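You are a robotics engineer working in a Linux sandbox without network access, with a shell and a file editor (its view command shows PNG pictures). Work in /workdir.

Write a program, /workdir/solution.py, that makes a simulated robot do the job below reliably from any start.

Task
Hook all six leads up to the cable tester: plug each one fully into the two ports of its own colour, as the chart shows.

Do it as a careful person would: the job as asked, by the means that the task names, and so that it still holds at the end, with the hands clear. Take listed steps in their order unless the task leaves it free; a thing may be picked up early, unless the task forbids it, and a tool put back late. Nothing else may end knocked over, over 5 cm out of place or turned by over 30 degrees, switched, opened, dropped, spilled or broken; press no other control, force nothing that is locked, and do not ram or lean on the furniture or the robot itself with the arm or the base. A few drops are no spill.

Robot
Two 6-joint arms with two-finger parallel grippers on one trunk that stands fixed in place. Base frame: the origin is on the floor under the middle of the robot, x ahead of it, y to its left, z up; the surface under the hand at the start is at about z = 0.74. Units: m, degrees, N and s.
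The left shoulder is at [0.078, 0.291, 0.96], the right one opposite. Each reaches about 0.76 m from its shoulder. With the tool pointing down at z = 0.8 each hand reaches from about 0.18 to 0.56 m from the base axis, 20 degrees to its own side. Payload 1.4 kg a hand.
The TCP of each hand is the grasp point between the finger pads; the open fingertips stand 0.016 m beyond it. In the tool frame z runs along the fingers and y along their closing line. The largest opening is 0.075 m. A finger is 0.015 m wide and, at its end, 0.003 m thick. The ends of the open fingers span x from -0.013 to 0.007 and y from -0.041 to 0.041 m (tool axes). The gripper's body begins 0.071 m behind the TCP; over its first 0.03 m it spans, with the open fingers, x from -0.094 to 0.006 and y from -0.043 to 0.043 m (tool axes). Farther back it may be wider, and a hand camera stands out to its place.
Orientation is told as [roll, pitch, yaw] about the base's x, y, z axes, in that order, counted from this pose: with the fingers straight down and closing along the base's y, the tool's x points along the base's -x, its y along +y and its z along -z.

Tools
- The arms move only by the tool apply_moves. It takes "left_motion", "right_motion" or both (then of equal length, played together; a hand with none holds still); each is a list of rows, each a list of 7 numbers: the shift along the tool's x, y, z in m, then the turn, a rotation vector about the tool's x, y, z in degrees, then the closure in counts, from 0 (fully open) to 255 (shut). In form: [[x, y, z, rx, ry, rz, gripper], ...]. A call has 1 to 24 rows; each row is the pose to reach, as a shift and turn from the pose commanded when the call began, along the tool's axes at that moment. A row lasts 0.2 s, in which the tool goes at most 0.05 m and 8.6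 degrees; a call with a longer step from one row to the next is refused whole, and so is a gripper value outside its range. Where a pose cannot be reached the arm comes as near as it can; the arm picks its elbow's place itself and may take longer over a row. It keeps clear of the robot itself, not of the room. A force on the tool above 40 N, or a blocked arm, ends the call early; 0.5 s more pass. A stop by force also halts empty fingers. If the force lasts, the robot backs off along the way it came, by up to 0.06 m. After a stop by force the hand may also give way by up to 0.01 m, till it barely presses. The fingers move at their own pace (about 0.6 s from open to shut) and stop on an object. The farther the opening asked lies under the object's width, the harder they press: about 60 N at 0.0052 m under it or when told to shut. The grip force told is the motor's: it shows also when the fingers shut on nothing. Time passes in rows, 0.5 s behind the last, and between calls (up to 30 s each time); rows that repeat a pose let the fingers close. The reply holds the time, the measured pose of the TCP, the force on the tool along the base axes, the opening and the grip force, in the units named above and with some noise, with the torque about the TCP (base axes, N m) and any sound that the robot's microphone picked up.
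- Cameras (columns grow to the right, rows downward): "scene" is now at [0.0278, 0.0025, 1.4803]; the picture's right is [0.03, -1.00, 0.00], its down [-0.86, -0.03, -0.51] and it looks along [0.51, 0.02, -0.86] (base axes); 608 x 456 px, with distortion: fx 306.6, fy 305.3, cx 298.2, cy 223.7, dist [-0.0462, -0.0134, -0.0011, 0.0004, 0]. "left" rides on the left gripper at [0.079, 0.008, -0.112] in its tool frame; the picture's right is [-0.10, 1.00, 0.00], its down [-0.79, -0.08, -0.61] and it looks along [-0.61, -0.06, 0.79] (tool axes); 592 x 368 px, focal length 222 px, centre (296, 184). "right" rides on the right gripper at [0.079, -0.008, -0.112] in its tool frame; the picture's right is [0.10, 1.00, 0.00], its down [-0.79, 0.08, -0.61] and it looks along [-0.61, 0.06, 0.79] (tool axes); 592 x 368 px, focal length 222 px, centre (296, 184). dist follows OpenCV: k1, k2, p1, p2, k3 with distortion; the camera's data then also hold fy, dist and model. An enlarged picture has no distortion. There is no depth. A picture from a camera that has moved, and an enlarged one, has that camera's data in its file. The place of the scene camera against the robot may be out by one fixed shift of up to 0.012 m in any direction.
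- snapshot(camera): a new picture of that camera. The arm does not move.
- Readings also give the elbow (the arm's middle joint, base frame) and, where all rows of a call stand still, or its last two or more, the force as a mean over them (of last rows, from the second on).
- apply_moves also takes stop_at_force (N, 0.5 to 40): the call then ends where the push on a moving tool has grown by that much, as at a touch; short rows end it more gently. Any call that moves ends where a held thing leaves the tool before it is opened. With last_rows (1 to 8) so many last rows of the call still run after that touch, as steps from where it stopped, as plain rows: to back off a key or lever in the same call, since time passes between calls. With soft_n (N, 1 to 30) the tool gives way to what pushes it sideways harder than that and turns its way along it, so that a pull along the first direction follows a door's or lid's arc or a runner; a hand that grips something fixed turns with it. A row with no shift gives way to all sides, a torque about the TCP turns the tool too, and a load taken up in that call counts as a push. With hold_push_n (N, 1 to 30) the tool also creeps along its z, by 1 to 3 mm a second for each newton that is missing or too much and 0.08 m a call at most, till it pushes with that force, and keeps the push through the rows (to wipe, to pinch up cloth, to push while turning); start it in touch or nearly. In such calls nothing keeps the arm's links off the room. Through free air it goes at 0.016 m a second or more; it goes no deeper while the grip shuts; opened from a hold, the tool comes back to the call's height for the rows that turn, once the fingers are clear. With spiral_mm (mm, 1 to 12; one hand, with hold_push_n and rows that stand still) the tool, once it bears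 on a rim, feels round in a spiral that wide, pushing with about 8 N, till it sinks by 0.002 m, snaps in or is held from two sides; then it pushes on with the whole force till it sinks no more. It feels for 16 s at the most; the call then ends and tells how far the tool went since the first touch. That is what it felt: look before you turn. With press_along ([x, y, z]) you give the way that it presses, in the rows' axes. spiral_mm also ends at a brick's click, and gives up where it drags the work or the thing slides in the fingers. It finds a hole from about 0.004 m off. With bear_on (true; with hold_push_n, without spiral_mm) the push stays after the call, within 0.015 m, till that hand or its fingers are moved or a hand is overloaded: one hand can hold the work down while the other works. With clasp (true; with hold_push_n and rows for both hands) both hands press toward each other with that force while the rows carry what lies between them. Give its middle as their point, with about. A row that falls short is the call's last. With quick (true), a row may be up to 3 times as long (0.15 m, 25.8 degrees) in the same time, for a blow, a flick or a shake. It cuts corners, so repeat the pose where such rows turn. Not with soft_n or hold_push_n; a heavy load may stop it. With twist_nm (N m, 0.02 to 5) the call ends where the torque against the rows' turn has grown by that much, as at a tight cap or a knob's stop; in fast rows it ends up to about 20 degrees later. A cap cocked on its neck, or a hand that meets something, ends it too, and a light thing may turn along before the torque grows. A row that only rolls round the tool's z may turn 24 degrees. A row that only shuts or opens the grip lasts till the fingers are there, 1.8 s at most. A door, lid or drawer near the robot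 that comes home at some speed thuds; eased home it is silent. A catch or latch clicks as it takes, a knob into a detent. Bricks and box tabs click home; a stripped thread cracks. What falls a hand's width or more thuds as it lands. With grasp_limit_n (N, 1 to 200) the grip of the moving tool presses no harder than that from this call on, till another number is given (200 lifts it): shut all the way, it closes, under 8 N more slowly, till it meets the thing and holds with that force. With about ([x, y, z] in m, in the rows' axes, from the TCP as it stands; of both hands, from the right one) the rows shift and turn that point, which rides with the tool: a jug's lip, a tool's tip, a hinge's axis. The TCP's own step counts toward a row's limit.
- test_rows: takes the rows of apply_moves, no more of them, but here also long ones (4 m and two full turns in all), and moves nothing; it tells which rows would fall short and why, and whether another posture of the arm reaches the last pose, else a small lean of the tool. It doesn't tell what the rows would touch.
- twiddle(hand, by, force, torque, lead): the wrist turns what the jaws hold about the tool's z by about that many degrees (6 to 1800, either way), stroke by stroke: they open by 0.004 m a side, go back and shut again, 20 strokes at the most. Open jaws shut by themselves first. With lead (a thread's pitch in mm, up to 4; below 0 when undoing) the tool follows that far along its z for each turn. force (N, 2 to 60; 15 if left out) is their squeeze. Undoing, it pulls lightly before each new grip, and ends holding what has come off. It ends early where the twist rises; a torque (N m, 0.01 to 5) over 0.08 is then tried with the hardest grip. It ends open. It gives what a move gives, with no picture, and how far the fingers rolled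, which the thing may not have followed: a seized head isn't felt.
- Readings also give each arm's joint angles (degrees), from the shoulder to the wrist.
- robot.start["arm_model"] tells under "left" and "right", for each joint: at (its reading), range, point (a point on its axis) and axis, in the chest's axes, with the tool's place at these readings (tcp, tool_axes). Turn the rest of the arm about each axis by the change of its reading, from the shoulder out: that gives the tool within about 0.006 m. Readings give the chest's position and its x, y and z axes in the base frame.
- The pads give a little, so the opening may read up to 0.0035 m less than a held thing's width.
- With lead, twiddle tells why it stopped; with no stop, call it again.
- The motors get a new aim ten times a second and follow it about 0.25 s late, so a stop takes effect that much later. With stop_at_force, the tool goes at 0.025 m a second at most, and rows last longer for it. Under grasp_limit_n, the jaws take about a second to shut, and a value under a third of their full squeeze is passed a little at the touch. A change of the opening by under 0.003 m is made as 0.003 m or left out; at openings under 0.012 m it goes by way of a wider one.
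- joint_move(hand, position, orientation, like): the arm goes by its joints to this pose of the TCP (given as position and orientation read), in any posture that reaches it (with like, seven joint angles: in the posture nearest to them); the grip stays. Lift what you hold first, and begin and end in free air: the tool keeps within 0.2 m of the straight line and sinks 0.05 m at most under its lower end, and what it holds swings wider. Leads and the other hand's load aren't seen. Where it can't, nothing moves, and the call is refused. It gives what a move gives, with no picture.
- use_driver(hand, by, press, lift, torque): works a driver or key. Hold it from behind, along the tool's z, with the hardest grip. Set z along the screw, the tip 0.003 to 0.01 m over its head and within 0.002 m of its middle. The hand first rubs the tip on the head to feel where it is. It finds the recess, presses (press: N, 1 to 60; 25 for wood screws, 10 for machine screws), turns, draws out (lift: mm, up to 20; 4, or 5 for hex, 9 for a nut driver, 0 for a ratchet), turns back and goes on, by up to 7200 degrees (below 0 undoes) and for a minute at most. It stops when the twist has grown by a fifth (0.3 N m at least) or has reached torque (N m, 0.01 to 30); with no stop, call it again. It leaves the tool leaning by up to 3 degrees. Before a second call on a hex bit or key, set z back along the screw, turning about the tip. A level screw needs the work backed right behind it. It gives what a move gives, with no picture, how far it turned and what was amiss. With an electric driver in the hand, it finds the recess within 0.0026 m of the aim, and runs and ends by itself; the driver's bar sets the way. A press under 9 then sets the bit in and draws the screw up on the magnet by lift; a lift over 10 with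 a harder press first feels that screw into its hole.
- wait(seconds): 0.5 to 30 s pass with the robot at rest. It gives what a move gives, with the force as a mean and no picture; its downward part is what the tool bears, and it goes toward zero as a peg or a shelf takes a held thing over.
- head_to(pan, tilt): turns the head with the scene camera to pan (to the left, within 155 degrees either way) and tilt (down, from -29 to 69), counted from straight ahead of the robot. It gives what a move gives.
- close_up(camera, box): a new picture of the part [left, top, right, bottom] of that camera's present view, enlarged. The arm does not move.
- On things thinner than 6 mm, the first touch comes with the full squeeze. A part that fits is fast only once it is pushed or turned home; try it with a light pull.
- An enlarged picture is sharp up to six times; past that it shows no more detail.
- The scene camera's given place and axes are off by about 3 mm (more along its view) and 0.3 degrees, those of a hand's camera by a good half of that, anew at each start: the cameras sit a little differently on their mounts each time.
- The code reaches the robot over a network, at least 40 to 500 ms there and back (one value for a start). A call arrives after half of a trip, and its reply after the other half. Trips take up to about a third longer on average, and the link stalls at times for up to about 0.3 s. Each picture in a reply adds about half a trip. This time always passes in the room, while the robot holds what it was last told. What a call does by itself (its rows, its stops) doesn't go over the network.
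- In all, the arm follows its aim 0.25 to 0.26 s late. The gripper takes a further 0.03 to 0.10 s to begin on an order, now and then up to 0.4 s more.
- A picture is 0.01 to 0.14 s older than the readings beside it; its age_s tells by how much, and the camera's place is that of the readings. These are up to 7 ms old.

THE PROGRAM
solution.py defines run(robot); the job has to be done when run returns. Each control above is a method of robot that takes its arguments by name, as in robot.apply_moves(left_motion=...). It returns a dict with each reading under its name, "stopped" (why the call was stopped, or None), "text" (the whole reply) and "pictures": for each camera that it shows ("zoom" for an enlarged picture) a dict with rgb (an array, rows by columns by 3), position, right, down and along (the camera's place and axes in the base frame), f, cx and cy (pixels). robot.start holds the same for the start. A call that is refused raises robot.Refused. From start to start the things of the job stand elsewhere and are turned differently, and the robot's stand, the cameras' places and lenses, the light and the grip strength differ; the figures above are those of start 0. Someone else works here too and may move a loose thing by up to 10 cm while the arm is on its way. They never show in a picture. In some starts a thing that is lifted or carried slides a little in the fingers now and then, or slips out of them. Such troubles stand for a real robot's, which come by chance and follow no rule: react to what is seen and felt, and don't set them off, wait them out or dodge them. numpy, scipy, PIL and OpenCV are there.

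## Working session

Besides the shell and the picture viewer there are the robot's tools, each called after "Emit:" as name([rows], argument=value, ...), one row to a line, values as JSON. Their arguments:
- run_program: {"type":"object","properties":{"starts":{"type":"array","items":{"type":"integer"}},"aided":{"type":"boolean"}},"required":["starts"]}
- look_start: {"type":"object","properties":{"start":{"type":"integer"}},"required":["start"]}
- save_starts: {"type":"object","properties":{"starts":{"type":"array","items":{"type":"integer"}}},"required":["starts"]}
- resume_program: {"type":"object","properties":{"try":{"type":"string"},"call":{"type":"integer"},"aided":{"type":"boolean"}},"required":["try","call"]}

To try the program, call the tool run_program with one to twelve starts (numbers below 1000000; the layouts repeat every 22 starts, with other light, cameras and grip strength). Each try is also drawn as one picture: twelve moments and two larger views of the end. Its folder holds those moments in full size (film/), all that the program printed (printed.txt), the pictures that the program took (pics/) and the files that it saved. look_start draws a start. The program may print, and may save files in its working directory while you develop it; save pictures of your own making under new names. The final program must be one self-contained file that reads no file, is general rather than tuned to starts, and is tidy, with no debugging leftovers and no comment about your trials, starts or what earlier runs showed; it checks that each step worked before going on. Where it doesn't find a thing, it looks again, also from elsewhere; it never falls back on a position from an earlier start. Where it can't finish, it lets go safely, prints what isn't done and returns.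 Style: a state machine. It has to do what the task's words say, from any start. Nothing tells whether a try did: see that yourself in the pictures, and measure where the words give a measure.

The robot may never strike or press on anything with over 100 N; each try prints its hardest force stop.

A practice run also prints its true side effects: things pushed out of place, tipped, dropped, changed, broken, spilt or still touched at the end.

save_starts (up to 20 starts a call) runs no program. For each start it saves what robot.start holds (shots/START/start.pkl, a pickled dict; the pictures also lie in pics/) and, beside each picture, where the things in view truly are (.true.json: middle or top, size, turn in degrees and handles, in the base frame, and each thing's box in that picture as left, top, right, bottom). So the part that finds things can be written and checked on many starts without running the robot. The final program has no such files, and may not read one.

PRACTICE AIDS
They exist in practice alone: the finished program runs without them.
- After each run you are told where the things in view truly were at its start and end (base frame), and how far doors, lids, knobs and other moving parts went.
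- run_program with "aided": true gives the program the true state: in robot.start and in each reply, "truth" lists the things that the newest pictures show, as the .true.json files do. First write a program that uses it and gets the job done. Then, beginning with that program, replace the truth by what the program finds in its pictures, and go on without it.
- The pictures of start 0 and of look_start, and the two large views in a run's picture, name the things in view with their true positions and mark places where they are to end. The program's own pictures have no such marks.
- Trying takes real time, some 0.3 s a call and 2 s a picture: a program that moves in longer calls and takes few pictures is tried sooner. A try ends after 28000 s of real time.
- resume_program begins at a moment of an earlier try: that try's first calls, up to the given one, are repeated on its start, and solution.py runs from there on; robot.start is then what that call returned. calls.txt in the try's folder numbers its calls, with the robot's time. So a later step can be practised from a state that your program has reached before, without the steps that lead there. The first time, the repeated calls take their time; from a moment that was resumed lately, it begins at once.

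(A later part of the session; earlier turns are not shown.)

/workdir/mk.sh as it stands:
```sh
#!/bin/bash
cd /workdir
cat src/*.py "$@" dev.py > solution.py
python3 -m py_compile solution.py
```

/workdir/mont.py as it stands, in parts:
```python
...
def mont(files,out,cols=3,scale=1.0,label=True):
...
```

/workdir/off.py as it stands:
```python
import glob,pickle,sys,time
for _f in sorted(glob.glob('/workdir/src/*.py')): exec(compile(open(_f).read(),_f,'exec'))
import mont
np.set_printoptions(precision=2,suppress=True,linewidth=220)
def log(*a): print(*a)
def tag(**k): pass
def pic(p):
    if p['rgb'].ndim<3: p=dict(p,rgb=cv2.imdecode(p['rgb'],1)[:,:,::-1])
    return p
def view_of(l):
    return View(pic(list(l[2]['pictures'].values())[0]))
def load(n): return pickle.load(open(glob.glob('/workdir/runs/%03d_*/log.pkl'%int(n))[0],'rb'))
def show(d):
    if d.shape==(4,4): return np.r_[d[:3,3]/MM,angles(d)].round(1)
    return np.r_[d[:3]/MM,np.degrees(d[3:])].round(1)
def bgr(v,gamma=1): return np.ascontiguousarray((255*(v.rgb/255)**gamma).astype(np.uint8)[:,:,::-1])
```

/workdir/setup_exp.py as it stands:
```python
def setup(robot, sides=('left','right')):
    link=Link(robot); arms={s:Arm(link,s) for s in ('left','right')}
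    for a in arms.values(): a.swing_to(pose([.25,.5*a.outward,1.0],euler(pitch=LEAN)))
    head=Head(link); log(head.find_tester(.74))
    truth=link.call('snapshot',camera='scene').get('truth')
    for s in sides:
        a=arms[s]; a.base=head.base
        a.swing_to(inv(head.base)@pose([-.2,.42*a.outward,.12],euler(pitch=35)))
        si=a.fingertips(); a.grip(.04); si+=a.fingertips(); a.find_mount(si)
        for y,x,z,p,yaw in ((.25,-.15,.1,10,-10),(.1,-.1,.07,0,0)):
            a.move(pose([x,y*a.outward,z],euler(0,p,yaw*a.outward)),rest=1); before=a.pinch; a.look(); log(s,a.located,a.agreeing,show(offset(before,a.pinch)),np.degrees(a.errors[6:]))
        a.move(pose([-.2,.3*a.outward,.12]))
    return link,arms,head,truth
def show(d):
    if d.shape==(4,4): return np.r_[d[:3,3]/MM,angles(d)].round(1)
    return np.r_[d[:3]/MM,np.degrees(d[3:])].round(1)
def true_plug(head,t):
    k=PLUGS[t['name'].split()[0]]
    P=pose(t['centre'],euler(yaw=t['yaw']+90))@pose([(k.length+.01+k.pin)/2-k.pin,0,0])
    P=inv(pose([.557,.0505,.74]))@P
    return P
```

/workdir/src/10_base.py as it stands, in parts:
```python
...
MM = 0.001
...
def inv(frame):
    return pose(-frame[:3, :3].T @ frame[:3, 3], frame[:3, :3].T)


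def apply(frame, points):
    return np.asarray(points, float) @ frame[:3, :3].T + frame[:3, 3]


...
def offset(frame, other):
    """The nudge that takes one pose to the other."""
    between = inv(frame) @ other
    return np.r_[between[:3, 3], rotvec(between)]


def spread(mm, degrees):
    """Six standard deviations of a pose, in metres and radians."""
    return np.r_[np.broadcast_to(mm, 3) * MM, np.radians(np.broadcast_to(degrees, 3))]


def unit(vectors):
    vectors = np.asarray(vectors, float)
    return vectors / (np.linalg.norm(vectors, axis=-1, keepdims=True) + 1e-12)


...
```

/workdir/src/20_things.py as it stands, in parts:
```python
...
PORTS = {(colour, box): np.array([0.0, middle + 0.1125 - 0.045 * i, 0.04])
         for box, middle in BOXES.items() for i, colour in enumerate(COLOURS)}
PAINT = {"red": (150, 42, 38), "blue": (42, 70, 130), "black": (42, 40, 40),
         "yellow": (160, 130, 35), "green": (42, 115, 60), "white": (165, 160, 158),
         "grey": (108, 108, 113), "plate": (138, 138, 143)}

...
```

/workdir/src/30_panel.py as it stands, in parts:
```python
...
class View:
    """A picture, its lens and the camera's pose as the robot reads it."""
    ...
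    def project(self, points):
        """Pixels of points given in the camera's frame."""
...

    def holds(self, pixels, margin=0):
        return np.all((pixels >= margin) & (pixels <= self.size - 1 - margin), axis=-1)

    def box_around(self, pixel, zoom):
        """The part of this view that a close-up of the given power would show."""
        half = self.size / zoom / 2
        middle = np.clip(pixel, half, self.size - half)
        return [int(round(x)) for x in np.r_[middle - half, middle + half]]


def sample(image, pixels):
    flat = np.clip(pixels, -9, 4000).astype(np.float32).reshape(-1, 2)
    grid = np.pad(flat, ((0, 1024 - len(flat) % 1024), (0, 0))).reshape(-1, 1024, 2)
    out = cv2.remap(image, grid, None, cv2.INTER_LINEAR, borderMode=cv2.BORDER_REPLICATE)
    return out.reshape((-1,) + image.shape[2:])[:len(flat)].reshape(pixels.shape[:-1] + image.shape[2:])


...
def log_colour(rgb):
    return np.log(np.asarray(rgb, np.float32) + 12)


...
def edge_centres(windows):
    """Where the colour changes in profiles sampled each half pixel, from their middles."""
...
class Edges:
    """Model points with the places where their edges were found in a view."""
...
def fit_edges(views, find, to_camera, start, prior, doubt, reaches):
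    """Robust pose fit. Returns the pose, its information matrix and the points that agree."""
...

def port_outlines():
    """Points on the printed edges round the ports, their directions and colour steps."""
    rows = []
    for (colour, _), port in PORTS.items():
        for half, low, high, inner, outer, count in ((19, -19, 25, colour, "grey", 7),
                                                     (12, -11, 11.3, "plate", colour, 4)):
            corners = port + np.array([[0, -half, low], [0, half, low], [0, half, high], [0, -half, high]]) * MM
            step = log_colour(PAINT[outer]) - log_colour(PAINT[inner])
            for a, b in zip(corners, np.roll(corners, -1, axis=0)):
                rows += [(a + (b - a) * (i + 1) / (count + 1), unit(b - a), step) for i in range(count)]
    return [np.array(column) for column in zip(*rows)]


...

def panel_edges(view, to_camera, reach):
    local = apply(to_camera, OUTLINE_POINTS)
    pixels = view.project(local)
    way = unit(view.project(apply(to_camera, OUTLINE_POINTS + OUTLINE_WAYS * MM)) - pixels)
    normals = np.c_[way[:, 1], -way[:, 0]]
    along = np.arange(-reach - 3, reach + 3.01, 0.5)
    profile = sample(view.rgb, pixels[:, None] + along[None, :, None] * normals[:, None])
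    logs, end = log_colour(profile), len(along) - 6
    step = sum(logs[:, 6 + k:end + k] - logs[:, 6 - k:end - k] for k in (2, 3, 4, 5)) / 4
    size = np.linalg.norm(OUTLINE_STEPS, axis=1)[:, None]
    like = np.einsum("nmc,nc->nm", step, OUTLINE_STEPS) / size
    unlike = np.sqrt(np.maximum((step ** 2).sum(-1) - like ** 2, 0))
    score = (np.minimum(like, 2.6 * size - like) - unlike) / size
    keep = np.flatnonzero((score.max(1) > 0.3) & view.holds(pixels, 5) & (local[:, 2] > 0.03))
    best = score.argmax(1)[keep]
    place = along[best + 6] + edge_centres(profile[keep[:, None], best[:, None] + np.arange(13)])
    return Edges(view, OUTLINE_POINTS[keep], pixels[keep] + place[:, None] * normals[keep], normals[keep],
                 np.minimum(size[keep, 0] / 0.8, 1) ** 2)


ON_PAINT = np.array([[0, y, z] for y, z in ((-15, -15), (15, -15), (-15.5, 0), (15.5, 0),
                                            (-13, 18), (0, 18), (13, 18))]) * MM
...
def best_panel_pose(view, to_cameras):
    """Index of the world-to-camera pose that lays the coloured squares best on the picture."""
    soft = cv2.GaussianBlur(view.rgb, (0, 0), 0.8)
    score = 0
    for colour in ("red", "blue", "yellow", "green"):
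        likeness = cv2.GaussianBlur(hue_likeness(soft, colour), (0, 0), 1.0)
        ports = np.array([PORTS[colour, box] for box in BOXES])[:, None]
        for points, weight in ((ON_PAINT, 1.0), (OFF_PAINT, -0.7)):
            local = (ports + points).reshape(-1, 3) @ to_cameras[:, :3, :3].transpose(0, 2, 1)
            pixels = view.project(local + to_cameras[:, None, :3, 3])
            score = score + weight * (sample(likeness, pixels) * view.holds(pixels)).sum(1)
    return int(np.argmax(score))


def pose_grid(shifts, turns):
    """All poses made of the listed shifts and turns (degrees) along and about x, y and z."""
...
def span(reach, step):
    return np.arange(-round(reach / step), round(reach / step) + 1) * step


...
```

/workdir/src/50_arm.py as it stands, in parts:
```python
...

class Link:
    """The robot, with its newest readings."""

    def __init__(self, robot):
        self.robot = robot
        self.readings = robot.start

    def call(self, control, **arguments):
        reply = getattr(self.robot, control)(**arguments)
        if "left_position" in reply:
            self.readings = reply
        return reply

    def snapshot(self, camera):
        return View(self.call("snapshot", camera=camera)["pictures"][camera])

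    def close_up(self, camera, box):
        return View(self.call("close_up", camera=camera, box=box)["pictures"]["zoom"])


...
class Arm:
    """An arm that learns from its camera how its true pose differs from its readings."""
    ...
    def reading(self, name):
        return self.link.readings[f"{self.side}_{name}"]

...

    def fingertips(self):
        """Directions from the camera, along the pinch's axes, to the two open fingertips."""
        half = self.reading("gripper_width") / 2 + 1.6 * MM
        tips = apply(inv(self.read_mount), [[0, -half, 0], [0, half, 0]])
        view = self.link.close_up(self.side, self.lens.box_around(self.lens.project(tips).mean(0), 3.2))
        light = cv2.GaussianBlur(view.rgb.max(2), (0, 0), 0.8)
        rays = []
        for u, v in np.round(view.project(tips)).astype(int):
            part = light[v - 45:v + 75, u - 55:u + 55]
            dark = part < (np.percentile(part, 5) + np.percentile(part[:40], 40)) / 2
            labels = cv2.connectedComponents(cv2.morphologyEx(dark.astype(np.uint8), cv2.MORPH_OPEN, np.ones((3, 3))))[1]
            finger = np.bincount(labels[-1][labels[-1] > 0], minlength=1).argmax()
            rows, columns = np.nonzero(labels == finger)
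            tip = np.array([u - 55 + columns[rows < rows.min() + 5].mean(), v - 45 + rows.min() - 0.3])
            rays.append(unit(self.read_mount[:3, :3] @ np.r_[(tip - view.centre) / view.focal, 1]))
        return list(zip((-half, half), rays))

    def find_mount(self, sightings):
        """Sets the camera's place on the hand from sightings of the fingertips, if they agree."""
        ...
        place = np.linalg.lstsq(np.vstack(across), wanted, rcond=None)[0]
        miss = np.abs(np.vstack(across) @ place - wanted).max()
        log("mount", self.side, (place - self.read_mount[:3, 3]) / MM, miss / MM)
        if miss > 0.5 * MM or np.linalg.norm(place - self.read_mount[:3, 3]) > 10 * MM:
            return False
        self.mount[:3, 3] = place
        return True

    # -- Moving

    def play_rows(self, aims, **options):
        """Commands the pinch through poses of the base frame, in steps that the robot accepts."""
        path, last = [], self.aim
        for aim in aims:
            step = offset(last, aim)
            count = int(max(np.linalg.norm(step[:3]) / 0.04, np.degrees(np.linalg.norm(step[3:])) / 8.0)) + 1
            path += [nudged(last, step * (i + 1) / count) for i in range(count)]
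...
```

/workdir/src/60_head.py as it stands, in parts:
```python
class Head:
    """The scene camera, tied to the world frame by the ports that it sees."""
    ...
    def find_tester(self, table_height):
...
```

```bash
cd /workdir && python3 - <<'EOF'
s=open('src/30_panel.py').read()
a=s.index('def port_outlines'); b=s.index('ON_PAINT = ')
s=s[:a]+'''class Outline:
    """Points on known edges, each with its direction and the colour step across it."""

    def __init__(self, segments):
        rows = [(a + (b - a) * (i + 1) / (count + 1), unit(b - a), log_colour(PAINT[outer]) - log_colour(PAINT[inner]))
                for a, b, inner, outer, count in segments for i in range(count)]
        self.points, self.ways, self.steps = (np.array(column) for column in zip(*rows))

    def seen(self, view, to_camera):
        """The points' pixels, and the outward normals of the edges there."""
        pixels = view.project(apply(to_camera, self.points))
        way = unit(view.project(apply(to_camera, self.points + self.ways * MM)) - pixels)
        return pixels, np.c_[way[:, 1], -way[:, 0]]

    def find(self, view, to_camera, reach):
        pixels, normals = self.seen(view, to_camera)
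        along = np.arange(-reach - 3, reach + 3.01, 0.5)
        profile = sample(view.rgb, pixels[:, None] + along[None, :, None] * normals[:, None])
        logs, end = log_colour(profile), len(along) - 6
        step = sum(logs[:, 6 + k:end + k] - logs[:, 6 - k:end - k] for k in (2, 3, 4, 5)) / 4
        size = np.linalg.norm(self.steps, axis=1)[:, None]
        like = np.einsum("nmc,nc->nm", step, self.steps) / size
        unlike = np.sqrt(np.maximum((step ** 2).sum(-1) - like ** 2, 0))
        score = (np.minimum(like, 2.6 * size - like) - unlike) / size
        in_view = view.holds(pixels, 5) & (apply(to_camera, self.points)[:, 2] > 0.03)
        keep = np.flatnonzero((score.max(1) > 0.3) & in_view)
        best = score.argmax(1)[keep]
        place = along[best + 6] + edge_centres(profile[keep[:, None], best[:, None] + np.arange(13)])
        return Edges(view, self.points[keep], pixels[keep] + place[:, None] * normals[keep], normals[keep],
                     np.minimum(size[keep, 0] / 0.8, 1) ** 2)


def port_outline():
    segments = []
    for (colour, _), port in PORTS.items():
        for half, low, high, *look in ((19, -19, 25, colour, "grey", 7), (12, -11, 11.3, "plate", colour, 4)):
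            corners = port + np.array([[0, -half, low], [0, half, low], [0, half, high], [0, -half, high]]) * MM
            segments += [(a, b, *look) for a, b in zip(corners, np.roll(corners, -1, axis=0))]
    return Outline(segments)


PORT_OUTLINE = port_outline()
'''+s[b:]
s=s.replace('''    def holds(self''','''    def project_each(self, to_cameras, points):
        """Pixels of the same points under each of many poses."""
        return self.project(points @ to_cameras[:, :3, :3].transpose(0, 2, 1) + to_cameras[:, None, :3, 3])

    def holds(self''')
s=s.replace('''            local = (ports + points).reshape(-1, 3) @ to_cameras[:, :3, :3].transpose(0, 2, 1)
            pixels = view.project(local + to_cameras[:, None, :3, 3])
''','''            pixels = view.project_each(to_cameras, (ports + points).reshape(-1, 3))
''')
open('src/30_panel.py','w').write(s)
s=open('src/20_things.py').read()
s=s.replace('"plate": (138, 138, 143)}','"plate": (138, 138, 143),\n         "table": (135, 123, 105), "finger": (50, 48, 48)}')
open('src/20_things.py','w').write(s)
s=open('src/60_head.py').read().replace('panel_edges','PORT_OUTLINE.find'); open('src/60_head.py','w').write(s)
s=open('src/50_arm.py').read().replace('panel_edges','PORT_OUTLINE.find')
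a=s.index('    def fingertips'); b=s.index('    # -- Moving')
s=s[:a]+'''    def find_mount(self):
        """Finds the camera's true place on the hand from the outline of the open fingers."""
        outline = finger_outline(self.reading("gripper_width"))
        pixels, normals = outline.seen(self.lens, inv(self.read_mount))
        view = self.link.close_up(self.side, self.lens.box_around(pixels.mean(0), 2.2))
        choices = pose_grid([span(0.008, 0.001), span(0.008, 0.001), span(0.008, 0.002)], [0, 0, 0]) @ inv(self.read_mount)
        pixels, light = view.project_each(choices, outline.points), log_colour(view.rgb.mean(2))
        contrast = sample(light, pixels + 3 * normals) - sample(light, pixels - 3 * normals)
        start = inv(choices[np.argmax(np.clip(contrast, 0, 0.6).sum(1))])
        mount, _, agreeing = fit_edges([view], outline.find, inv, start, self.read_mount, spread(4, 0.1), (4, 2))
        log("mount", self.side, show(offset(self.read_mount, mount)), len(agreeing), len(outline.points))
        if len(agreeing) < 0.6 * len(outline.points):
            return False
        self.mount = mount
        return True

'''+s[b:]
s=s.replace('''

class Link:''','''FINGER = np.array([[-34, 17.5, 39.7], [-18.3, 7.7, 21.3], [-1.9, 2.9, 1.8], [0, 1.5, 0],
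                   [1, -0.1, 1.2], [7.3, -0.2, 8.6], [8.9, 0.3, 39]]) * MM


def finger_outline(opening):
    """The two fingers' edges as the hand's camera sees them."""
    chain = FINGER + [0, opening / 2, 0]
    return Outline([(a, b, "finger", "table", int(np.linalg.norm(b - a) / (1.5 * MM)) - 2)
                    for side in (chain, chain[::-1] * [1, -1, 1]) for a, b in zip(side[1:], side)])


class Link:''',1)
open('src/50_arm.py','w').write(s)
EOF
cat > an7.py <<'EOF'
from off import *
for s in range(11):
    st=pickle.load(open(f'shots/{s}/start.pkl','rb'))
    class R: start=st
    link=Link(R)
    link.close_up=lambda c,b: View(st['pictures'][c]); link.snapshot=lambda c: View(st['pictures'][c])
    for h in ('left','right'): Arm(link,h).find_mount()
    Head(link).find_tester(.74)
EOF
python3 an7.py; ./mk.sh setup_exp.py exp.py
```

```text
mount left [-0.5  0.1 -1.2  0.   0.   0. ] 88 104
mount right [-1.8 -0.4 -0.9 -0.   0.   0.1] 94 104
tester [0.56 0.05 0.75] [0.13 0.03 0.11] 362
mount left [ 1.5 -1.4 -3.  -0.  -0.  -0. ] 75 104
mount right [ 2.7 -1.5 -3.9 -0.  -0.  -0. ] 97 104
tester [ 0.49 -0.35  0.79] [ 0.04  0.17 -2.3 ] 122
mount left [ 0.1  1.3 -0.5 -0.  -0.  -0. ] 84 104
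mount right [ 0.3 -2.7  4.3 -0.  -0.  -0.1] 101 104
tester [ 0.5  -0.15  0.78] [ 0.03  0.21 -1.24] 216
mount left [ 1.8  1.5  3.7 -0.   0.   0.1] 96 104
mount right [-0.2 -0.7 -1.4  0.   0.   0. ] 91 104
tester [0.56 0.   0.75] [-0.03  0.14 -0.11] 254
mount left [ 0.5  0.3  1.7 -0.   0.   0. ] 97 104
mount right [ 0.6 -2.4 -2.7 -0.   0.   0. ] 95 104
tester [ 0.55 -0.1   0.75] [-0.13  0.15  0.24] 260
mount left [ 0.4  1.   1.5 -0.  -0.   0. ] 80 104
mount right [ 0.2  0.2 -4.5  0.  -0.  -0.1] 98 104
tester [ 0.55 -0.    0.75] [-0.11  0.14 -0.24] 228
mount left [ 1.4 -0.3 -1.   0.   0.   0.1] 90 104
mount right [ 0.8 -3.4 -4.  -0.   0.   0. ] 102 104
tester [ 0.55 -0.34  0.78] [ 0.02  0.18 -2.72] 138
mount left [ 1.4  0.4 -0.8 -0.   0.   0. ] 89 104
mount right [ 0.7 -0.6  2.3 -0.  -0.  -0.1] 96 104
tester [0.56 0.04 0.76] [-0.14  0.16 -0.28] 246
mount left [ 0.9  0.4  0.6 -0.  -0.   0. ] 96 104
mount right [ 0.3 -1.9  2.7  0.  -0.  -0.1] 100 104
tester [ 0.56 -0.1   0.78] [-0.47  0.21 -0.63] 204
mount left [ 2.  -0.2 -3.1 -0.  -0.  -0. ] 83 104
mount right [ 0.2 -0.3  0.  -0.  -0.  -0.1] 92 104
tester [0.58 0.   0.71] [0.04 0.03 9.76] 90
mount left [1.9 0.8 1.1 0.  0.  0. ] 90 104
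mount right [-1.4 -1.3 -1.1 -0.   0.   0.1] 100 104
tester [ 0.55 -0.15  0.75] [0.37 0.31 0.26] 514
```

```bash
cd /workdir && sed -i 's/si=a.fingertips.*/a.find_mount()/' setup_exp.py && ./mk.sh setup_exp.py exp.py
```

```text
(no output)
```

Emit:
run_program(starts=[0], aided=true)

```text
start 0: the program ran to its end; ended at 43 s after 73 calls; force stops 0; side effects: none; picture: runs/008_start0/film.png
truly, at the start (base frame, m): white lead middle [0.341, 0.076, 0.743]; white plug middle [0.49, 0.124, 0.747], turned -81.0 degrees; white plug middle [0.501, 0.073, 0.747], turned -87.0 degrees; yellow lead middle [0.359, 0.368, 0.742]; yellow plug middle [0.507, 0.377, 0.746], turned -97.0 degrees; yellow plug middle [0.501, 0.326, 0.746], turned -97.0 degrees; green lead middle [0.34, -0.122, 0.743]; green plug middle [0.485, -0.103, 0.746], turned -93.0 degrees; green plug middle [0.48, -0.154, 0.746], turned -96.0 degrees; blue lead middle [0.329, 0.268, 0.742]; blue plug middle [0.473, 0.241, 0.747], turned -111.0 degrees; blue plug middle [0.455, 0.192, 0.747], turned -111.0 degrees; red lead middle [0.324, 0.037, 0.743]; red plug middle [0.467, 0.021, 0.746], turned -109.0 degrees; red plug middle [0.457, -0.03, 0.746], turned -104.0 degrees; black lead middle [0.324, -0.186, 0.743]
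truly, at the end (base frame, m): white lead middle [0.341, 0.076, 0.743]; white plug middle [0.49, 0.124, 0.747], turned -81.0 degrees; white plug middle [0.501, 0.073, 0.747], turned -87.0 degrees; yellow lead middle [0.359, 0.368, 0.742]; yellow plug middle [0.507, 0.377, 0.746], turned -97.0 degrees; yellow plug middle [0.501, 0.326, 0.746], turned -97.0 degrees; green lead middle [0.34, -0.122, 0.743]; green plug middle [0.485, -0.103, 0.746], turned -93.0 degrees; green plug middle [0.48, -0.154, 0.746], turned -96.0 degrees; blue lead middle [0.355, 0.284, 0.743]; blue plug middle [0.525, 0.29, 0.747], turned -92.0 degrees; blue plug middle [0.455, 0.192, 0.747], turned -111.0 degrees; red lead middle [0.324, 0.037, 0.743]; red plug middle [0.467, 0.021, 0.746], turned -109.0 degrees; red plug middle [0.457, -0.03, 0.746], turned -104.0 degrees; black lead middle [0.324, -0.186, 0.743]
real 55 cpu 2
```

```bash
cd /workdir && cat runs/008_start0/log.txt
```

```text
   5    2.5 tester [0.56 0.05 0.74] [0.04 0.18 0.04] 528
   5    2.5 True
   8    4.2 mount left [-0.6  0.2 -1.3  0.   0.   0. ] 101 104
  10    6.5 left True 447 [ 4.  -1.7  8.4 -1.  -2.8  2. ] [-0.47 -0.69 -0.18 -1.65 -0.33  1.98]
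  12    9.0 left True 476 [-1.8  0.3  1.3 -0.  -0.1 -0. ] [-0.09 -0.62  0.09 -1.94 -0.09  2.3 ]
  14   13.5 hover pinch [-97.2 193.5  20.9  -0.5   1.5 -20.8] lag [ 0.12  0.24 -0.46 -1.53 -0.48 -0.72] F [-0.3, -0.5, 1.5] [0.02, 0.06, 0.01] 0.03
  15   13.5 seen pinch [-94.4 193.9  21.8  -0.1   0.8 -20.5] lag [ 0.15  0.2  -0.41 -0.76 -0.45 -0.67] F [-0.3, -0.5, 1.5] [0.02, 0.06, 0.01] 0.03
  15   13.5 want [-89.1 192.5   1.    0.   -0.  -21. ]
  16   14.9 down pinch [-91.  193.2   0.3  -0.    0.2 -20.8] lag [-0.02  0.4  -0.45 -0.7  -0.58 -0.69] F [-1.3, 0.3, 2.0] [0.01, 0.07, 0.04] 0.03
  17   14.9 seen pinch [-89.3 192.5   1.6  -0.   -0.  -21. ] lag [ 0.02  0.39 -0.47 -0.45 -0.48 -0.65] F [-1.3, 0.3, 2.0] [0.01, 0.07, 0.04] 0.03
  19   16.1 shut pinch [-88.4 191.3   2.    0.1  -0.3 -21.4] lag [-0.11  0.33 -0.44 -0.17 -0.35 -0.38] F [-2.0, -0.3, 1.6] [0.01, 0.06, 0.05] 0.02
  20   16.1 seen pinch [-88.1 192.1   2.4   0.1  -0.2 -21.3] lag [-0.06  0.37 -0.45 -0.24 -0.32 -0.37] F [-2.0, -0.3, 1.6] [0.01, 0.06, 0.05] 0.02
  21   16.1 held [18.   0.   4.6  0.   0.2  0. ]
  22   18.2 pre pinch [-62.1 240.6  34.4  -0.1   0.1  -0.6] lag [-0.2   0.24 -0.15 -0.92  0.85  0.94] F [-3.3, -0.1, 2.2] [-0.01, 0.05, -0.05] 0.02
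  23   18.2 seen pinch [-61.8 238.2  34.7  -0.3   0.1  -0.9] lag [-0.12  0.28 -0.14 -0.95  0.69  0.69] F [-3.3, -0.1, 2.2] [-0.01, 0.05, -0.05] 0.02
  25   19.9 err [-1.1  1.2 -0.5 -0.   0.4  0.1]
  26   19.9 seen err [-1.3  1.6 -0.7 -0.   0.5  0.3] 216
  28   21.1 err [-0.5 -0.8 -1.7 -0.   0.2 -0. ]
  29   21.1 seen err [-0.7  1.5 -1.7 -0.   0.2  0.3] 221
  31   22.2 err [-2.   0.3 -1.2 -0.   0.1  0.2]
  32   22.2 seen err [-2.1  1.2 -0.9 -0.   0.1  0.3] 223
  34   23.3 err [-1.8  0.1 -1.5 -0.   0.2  0.2]
  35   23.3 seen err [-1.9  0.1 -1.3 -0.   0.2  0.1] 222
  37   24.6 push3 pinch [-33.  241.8  33.6   0.    0.3   0. ] lag [-0.01  0.21 -0.19  0.31 -0.34 -0.62] F [-4.4, 0.5, 1.0] [0.04, -0.06, 0.05] 0.02
  38   24.6    err [-2.1 -0.7 -1.8  0.   0.5  0. ] seen [-2.5 -0.9 -2.  -0.   0.6  0. ]
  40   25.8 push6 pinch [-33.1 241.9  32.3  -0.    0.8  -0. ] lag [ 0.06  0.39 -0.51 -0.06 -0.21 -0.56] F [-5.0, 0.0, 0.8] [-0.02, -0.02, 0.02] 0.02
  41   25.8    err [-2.2 -0.6 -3.  -0.   1.  -0. ] seen [-2.5 -0.9 -3.2 -0.   1.   0. ]
  43   27.1 push9 pinch [-33.  242.1  30.6   0.    1.5   0.1] lag [ 0.07  0.39 -0.55 -0.71 -0.29 -0.62] F [-6.2, 0.6, 1.5] [-0.01, -0.08, 0.04] 0.02
  44   27.1    err [-2.1 -0.4 -4.7  0.   1.7  0.1] seen [-2.6 -0.9 -5.   0.   1.8  0. ]
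  46   28.4 push12 pinch [-32.6 242.3  29.    0.    2.2   0.1] lag [ 0.1   0.35 -0.5  -1.42 -0.29 -0.58] F [-6.0, -0.3, 2.7] [0.0, -0.06, 0.03] 0.02
  47   28.4    err [-1.7 -0.2 -6.4  0.   2.4  0.1] seen [-2.6 -1.  -6.6  0.   2.5  0. ]
  49   29.6 push15 pinch [-32.5 241.7  27.3   0.    2.9   0. ] lag [ 0.06  0.34 -0.49 -2.12 -0.23 -0.61] F [-7.9, 0.6, 3.0] [0.01, -0.09, 0.0] 0.02
  50   29.6    err [-1.6 -0.8 -8.   0.   3.1  0. ] seen [-2.6 -1.  -8.4  0.   3.2 -0. ]
  52   31.1 push18 pinch [-32.4 241.6  26.    0.    3.6   0. ] lag [ 0.04  0.37 -0.51 -2.84 -0.25 -0.61] F [-9.3, -0.7, 2.4] [-0.01, -0.08, 0.03] 0.02
  53   31.1    err [-1.5 -0.9 -9.3  0.   3.8  0. ] seen [-2.6 -1.  -9.8  0.   4.  -0. ]
  55   32.4 push21 pinch [-32.3 241.7  24.7   0.1   4.3   0. ] lag [ 0.06  0.39 -0.49 -3.57 -0.26 -0.58] F [-10.1, 0.1, 3.4] [-0.01, -0.11, 0.02] 0.02
  56   32.4    err [ -1.4  -0.8 -10.7   0.1   4.5   0. ] seen [ -2.6  -1.1 -11.4   0.1   4.7  -0. ]
  58   33.7 push24 pinch [-31.9 241.5  22.4   0.    5.   -0. ] lag [ 0.07  0.22 -0.44 -4.15 -0.17 -0.56] F [-11.3, 1.0, 2.4] [-0.04, -0.08, 0.01] 0.02
  59   33.7    err [ -1.   -1.  -13.    0.1   5.2  -0. ] seen [ -2.6  -1.1 -13.9   0.1   5.4  -0. ]
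  61   35.0 push28 pinch [-31.7 241.5  21.1   0.1   5.7  -0. ] lag [ 0.08  0.4  -0.72 -4.76 -0.19 -0.54] F [-11.6, 0.5, 3.7] [0.0, -0.07, 0.02] 0.02
  62   35.0    err [ -0.8  -1.  -14.2   0.1   5.9  -0. ] seen [ -2.7  -1.2 -15.4   0.1   6.1  -0. ]
  64   36.3 push32 pinch [-31.6 241.4  18.9   0.1   6.6  -0. ] lag [ 0.07  0.35 -0.78 -5.55 -0.21 -0.54] F [-12.2, 0.5, 3.7] [-0.04, -0.07, 0.02] 0.02
  65   36.3    err [ -0.7  -1.1 -16.5   0.1   6.8  -0. ] seen [ -2.5  -1.5 -17.8   0.1   6.9  -0.1]
  67   37.5 push36 pinch [-31.5 241.1  17.4   0.1   7.5  -0.1] lag [ 0.07  0.4  -0.79 -6.49 -0.14 -0.53] F [-13.4, 0.7, 2.6] [-0.02, -0.07, 0.01] 0.02
  68   37.5    err [ -0.6  -1.4 -17.9   0.1   7.7  -0.1] seen [ -2.6  -1.6 -19.4   0.1   7.9  -0. ]
  70   38.6 relax pinch [-32.8 241.   17.3   0.1   8.   -0.1] lag [-0.06 -0.03  0.24 -0.71 -0.01 -0.05] F [-2.9, -0.2, -0.6] [0.02, -0.03, 0.0] 0.02
```

```bash
cd /workdir && cat > pics.py <<'EOF'
# usage: pics.py run cols scale idx...   (hand pictures are shown upright)
from off import *
L=load(sys.argv[1]); ims=[]
for a in sys.argv[4:]:
    for i in (range(int(a.split('-')[0]),int(a.split('-')[1])+1) if '-' in a else [int(a)]):
        if i>=len(L) or not L[i][2]['pictures']: continue
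        im=bgr(view_of(L[i]),.85)
        if L[i][1].get('camera')!='scene': im=np.ascontiguousarray(im[::-1,::-1])
        cv2.putText(im,str(i),(4,22),0,.7,(0,255,255),2); ims.append(im)
mont.mont(ims,'/workdir/v/a.png',int(sys.argv[2]),float(sys.argv[3]))
EOF
python3 pics.py 8 3 .8 15 18 21 24 35 36 42 69 73
```

```text
(no output)
```

View /workdir/v/a.png

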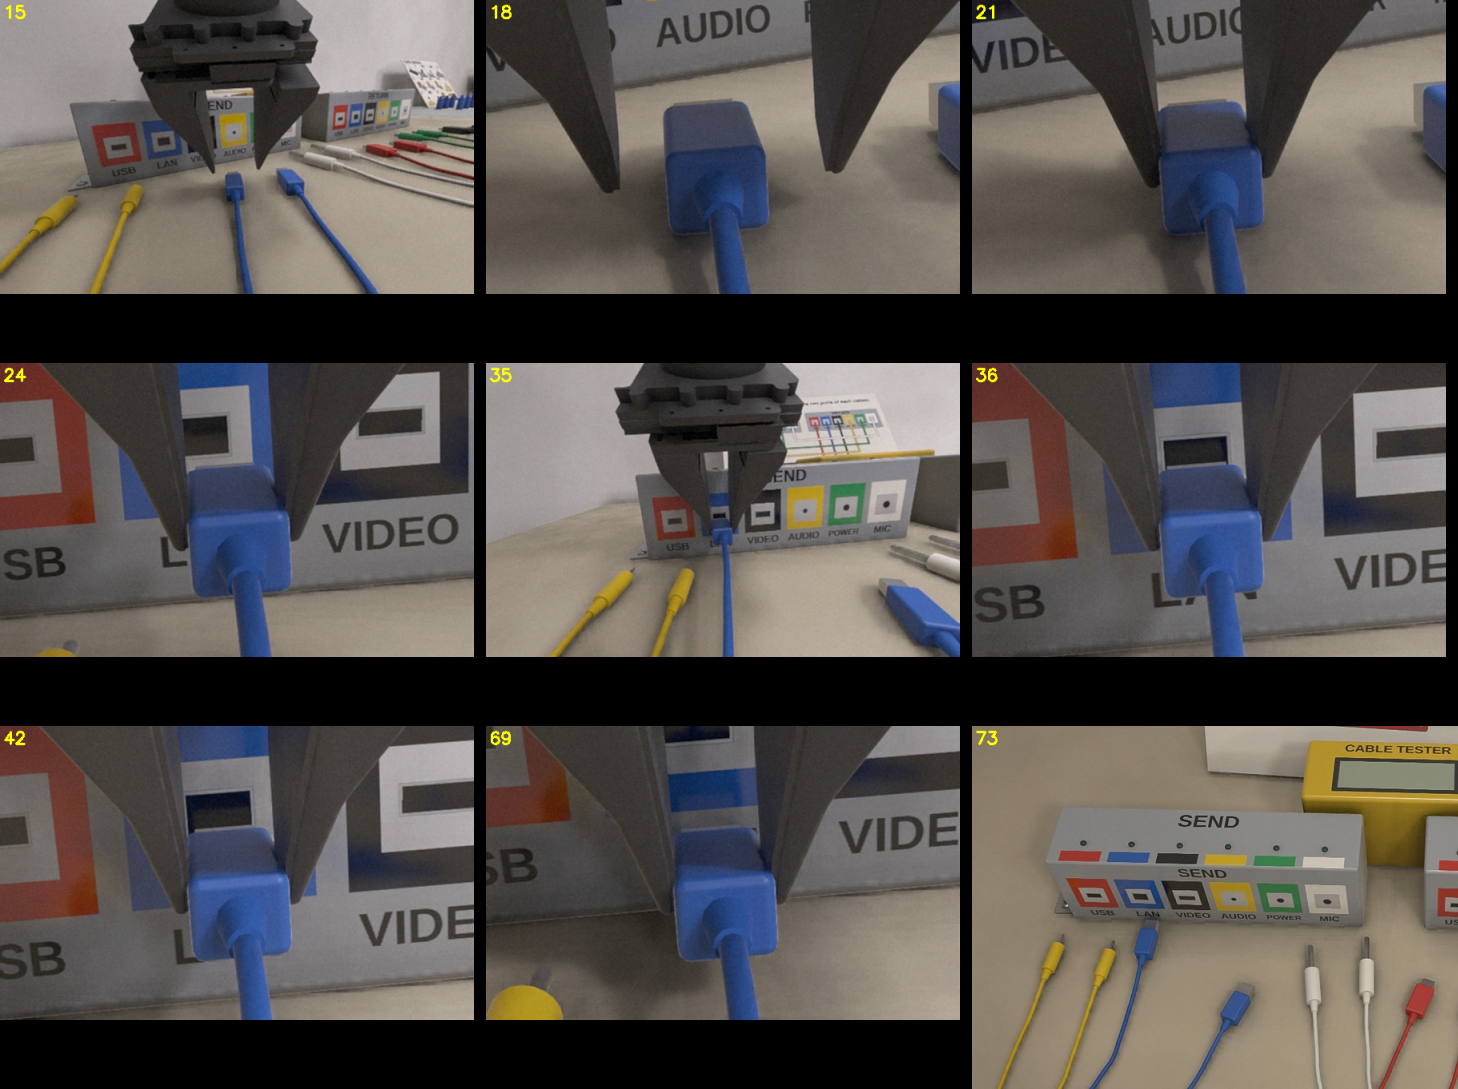

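```bash
cd /workdir && ls -la . src runs && cat mk.sh && cat src/10_base.py src/20_things.py
```

```text
.:
total 188
drwxr-xr-x  9 agent agent  4096 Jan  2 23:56 .
drwxr-xr-x 22 root  root   4096 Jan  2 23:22 ..
drwxr-xr-x  2 agent agent  4096 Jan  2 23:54 __pycache__
-rw-r--r--  1 agent agent   629 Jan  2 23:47 an1.py
-rw-r--r--  1 agent agent  1304 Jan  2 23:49 an2.py
-rw-r--r--  1 agent agent  1782 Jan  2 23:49 an3.py
-rw-r--r--  1 agent agent  2061 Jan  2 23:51 an4.py
-rw-r--r--  1 agent agent   572 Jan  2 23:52 an5.py
-rw-r--r--  1 agent agent  1130 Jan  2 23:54 an6.py
-rw-r--r--  1 agent agent   322 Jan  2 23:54 an7.py
-rw-r--r--  1 agent agent  1666 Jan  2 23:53 dev.py
-rw-r--r--  1 agent agent  1863 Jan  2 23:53 exp.py
-rw-r--r--  1 agent agent  1263 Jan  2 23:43 geo0.py
-rw-r--r--  1 agent agent  1991 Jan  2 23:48 geo1.py
-rw-r--r--  1 agent agent  1890 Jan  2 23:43 kin.py
-rw-r--r--  1 agent agent  3226 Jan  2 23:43 lib0.py
-rwxr-xr-x  1 agent agent    97 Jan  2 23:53 mk.sh
-rw-r--r--  1 agent agent  1522 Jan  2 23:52 mont.py
-rw-r--r--  1 agent agent   736 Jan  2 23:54 off.py
drwxr-xr-x  2 agent agent  4096 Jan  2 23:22 pics
-rw-r--r--  1 agent agent   554 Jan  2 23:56 pics.py
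-rw-r--r--  1 agent agent 39828 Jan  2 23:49 res4.pkl
drwxr-xr-x  9 agent agent  4096 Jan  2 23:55 runs
-rw-r--r--  1 agent agent  1124 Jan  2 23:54 setup_exp.py
drwxr-xr-x 13 agent agent  4096 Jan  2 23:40 shots
-rw-r--r--  1 agent agent 30318 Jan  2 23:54 solution.py
drwxr-xr-x  2 agent agent  4096 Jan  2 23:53 src
drwxr-xr-x  3 agent agent  4096 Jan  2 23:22 start0
drwxr-xr-x  2 agent agent  4096 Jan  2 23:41 v
-rw-r--r--  1 agent agent  4756 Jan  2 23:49 vis0.py

runs:
total 36
drwxr-xr-x 9 agent agent 4096 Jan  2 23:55 .
drwxr-xr-x 9 agent agent 4096 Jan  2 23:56 ..
drwxr-xr-x 4 agent agent 4096 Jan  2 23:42 002_start0
drwxr-xr-x 4 agent agent 4096 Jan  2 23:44 003_start0
drwxr-xr-x 4 agent agent 4096 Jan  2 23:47 004_start0
drwxr-xr-x 4 agent agent 4096 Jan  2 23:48 005_start0
drwxr-xr-x 4 agent agent 4096 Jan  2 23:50 006_start0
drwxr-xr-x 4 agent agent 4096 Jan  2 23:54 007_start0
drwxr-xr-x 4 agent agent 4096 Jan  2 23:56 008_start0

src:
total 44
drwxr-xr-x 2 agent agent  4096 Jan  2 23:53 .
drwxr-xr-x 9 agent agent  4096 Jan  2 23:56 ..
-rw-r--r-- 1 agent agent  2021 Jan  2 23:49 10_base.py
-rw-r--r-- 1 agent agent  2181 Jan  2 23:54 20_things.py
-rw-r--r-- 1 agent agent  9280 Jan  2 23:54 30_panel.py
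-rw-r--r-- 1 agent agent 10967 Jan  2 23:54 50_arm.py
-rw-r--r-- 1 agent agent  1216 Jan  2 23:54 60_head.py
#!/bin/bash
cd /workdir
cat src/*.py "$@" dev.py > solution.py
python3 -m py_compile solution.py
import cv2
import numpy as np
from scipy.spatial.transform import Rotation

MM = 0.001
UP = np.array([0.0, 0.0, 1.0])


# --------------------------------------------------------------------------
# Poses (4 x 4 matrices)
# --------------------------------------------------------------------------

def rot(vector):
    """Rotation matrix of a rotation vector in radians."""
    return cv2.Rodrigues(np.asarray(vector, float))[0]


def rotvec(matrix):
    return Rotation.from_matrix(matrix[:3, :3]).as_rotvec()


def euler(roll=0.0, pitch=0.0, yaw=0.0):
    return Rotation.from_euler("xyz", [roll, pitch, yaw], degrees=True).as_matrix()


def angles(matrix):
    """Roll, pitch and yaw in degrees."""
    m = matrix
    return np.degrees([np.arctan2(m[2, 1], m[2, 2]), -np.arcsin(np.clip(m[2, 0], -1, 1)),
                       np.arctan2(m[1, 0], m[0, 0])])


def pose(position=(0, 0, 0), rotation=None):
    out = np.eye(4)
    out[:3, 3] = position
    if rotation is not None:
        out[:3, :3] = rotation
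    return out


def inv(frame):
    return pose(-frame[:3, :3].T @ frame[:3, 3], frame[:3, :3].T)


def apply(frame, points):
    return np.asarray(points, float) @ frame[:3, :3].T + frame[:3, 3]


def shifted(frame, shift):
    """The pose moved along the outer frame's axes."""
    return pose(shift) @ frame


def nudged(frame, delta):
    """The pose shifted and turned along its own axes."""
    return frame @ pose(delta[:3], rot(delta[3:]))


def offset(frame, other):
    """The nudge that takes one pose to the other."""
    between = inv(frame) @ other
    return np.r_[between[:3, 3], rotvec(between)]


def spread(mm, degrees):
    """Six standard deviations of a pose, in metres and radians."""
    return np.r_[np.broadcast_to(mm, 3) * MM, np.radians(np.broadcast_to(degrees, 3))]


def unit(vectors):
    vectors = np.asarray(vectors, float)
    return vectors / (np.linalg.norm(vectors, axis=-1, keepdims=True) + 1e-12)


def wrap(degrees):
    return (degrees + 180.0) % 360.0 - 180.0


# --------------------------------------------------------------------------
# The things of the job. The world frame is the tester's: its origin lies on
# the table, midway along the front of the two boxes; x goes into the ports.
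# --------------------------------------------------------------------------

COLOURS = ("red", "blue", "black", "yellow", "green", "white")
BOXES = {"SEND": 0.175, "RETURN": -0.175}
BOX_HEIGHT = 0.09
PORTS = {(colour, box): np.array([0.0, middle + 0.1125 - 0.045 * i, 0.04])
         for box, middle in BOXES.items() for i, colour in enumerate(COLOURS)}
PAINT = {"red": (150, 42, 38), "blue": (42, 70, 130), "black": (42, 40, 40),
         "yellow": (160, 130, 35), "green": (42, 115, 60), "white": (165, 160, 158),
         "grey": (108, 108, 113), "plate": (138, 138, 143),
         "table": (135, 123, 105), "finger": (50, 48, 48)}


class PlugKind:
    """A plug's shape. Its frame sits at the body's front, x along the pin."""

    def __init__(self, length, width, height, pin, is_round=False):
        self.length, self.width, self.height, self.pin = np.array([length, width, height, pin]) * MM
        self.is_round = is_round
        bevel = (0.8 if is_round else 1.5) * MM
        turn = np.linspace(0, 2 * np.pi, 32, endpoint=False) + np.pi / 32
        ring = np.c_[0 * turn, np.cos(turn), np.sin(turn)]
        core = (ring if is_round else np.sign(ring)) * (np.array([0, self.width, self.height]) / 2 - bevel)
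        self.body = np.vstack([core + bevel * np.cos(a) * ring + [x + side * bevel * np.sin(a), 0, 0]
                               for x, side in ((-bevel, 1), (bevel - self.length, -1))
                               for a in np.radians([0, 25, 55, 90])])
        self.sleeve = np.vstack([ring * 3.9 * MM - [self.length, 0, 0],
                                 ring * 3.0 * MM - [self.length + 10 * MM, 0, 0]])
        self.middle = np.array([-self.length / 2, 0, 0])


PLUGS = {"red": PlugKind(32, 18, 12, 9), "blue": PlugKind(30, 16, 14, 13),
         "black": PlugKind(34, 21, 12, 8), "yellow": PlugKind(32, 12, 12, 12, True),
         "green": PlugKind(32, 13, 13, 8, True), "white": PlugKind(38, 14, 14, 28, True)}
```

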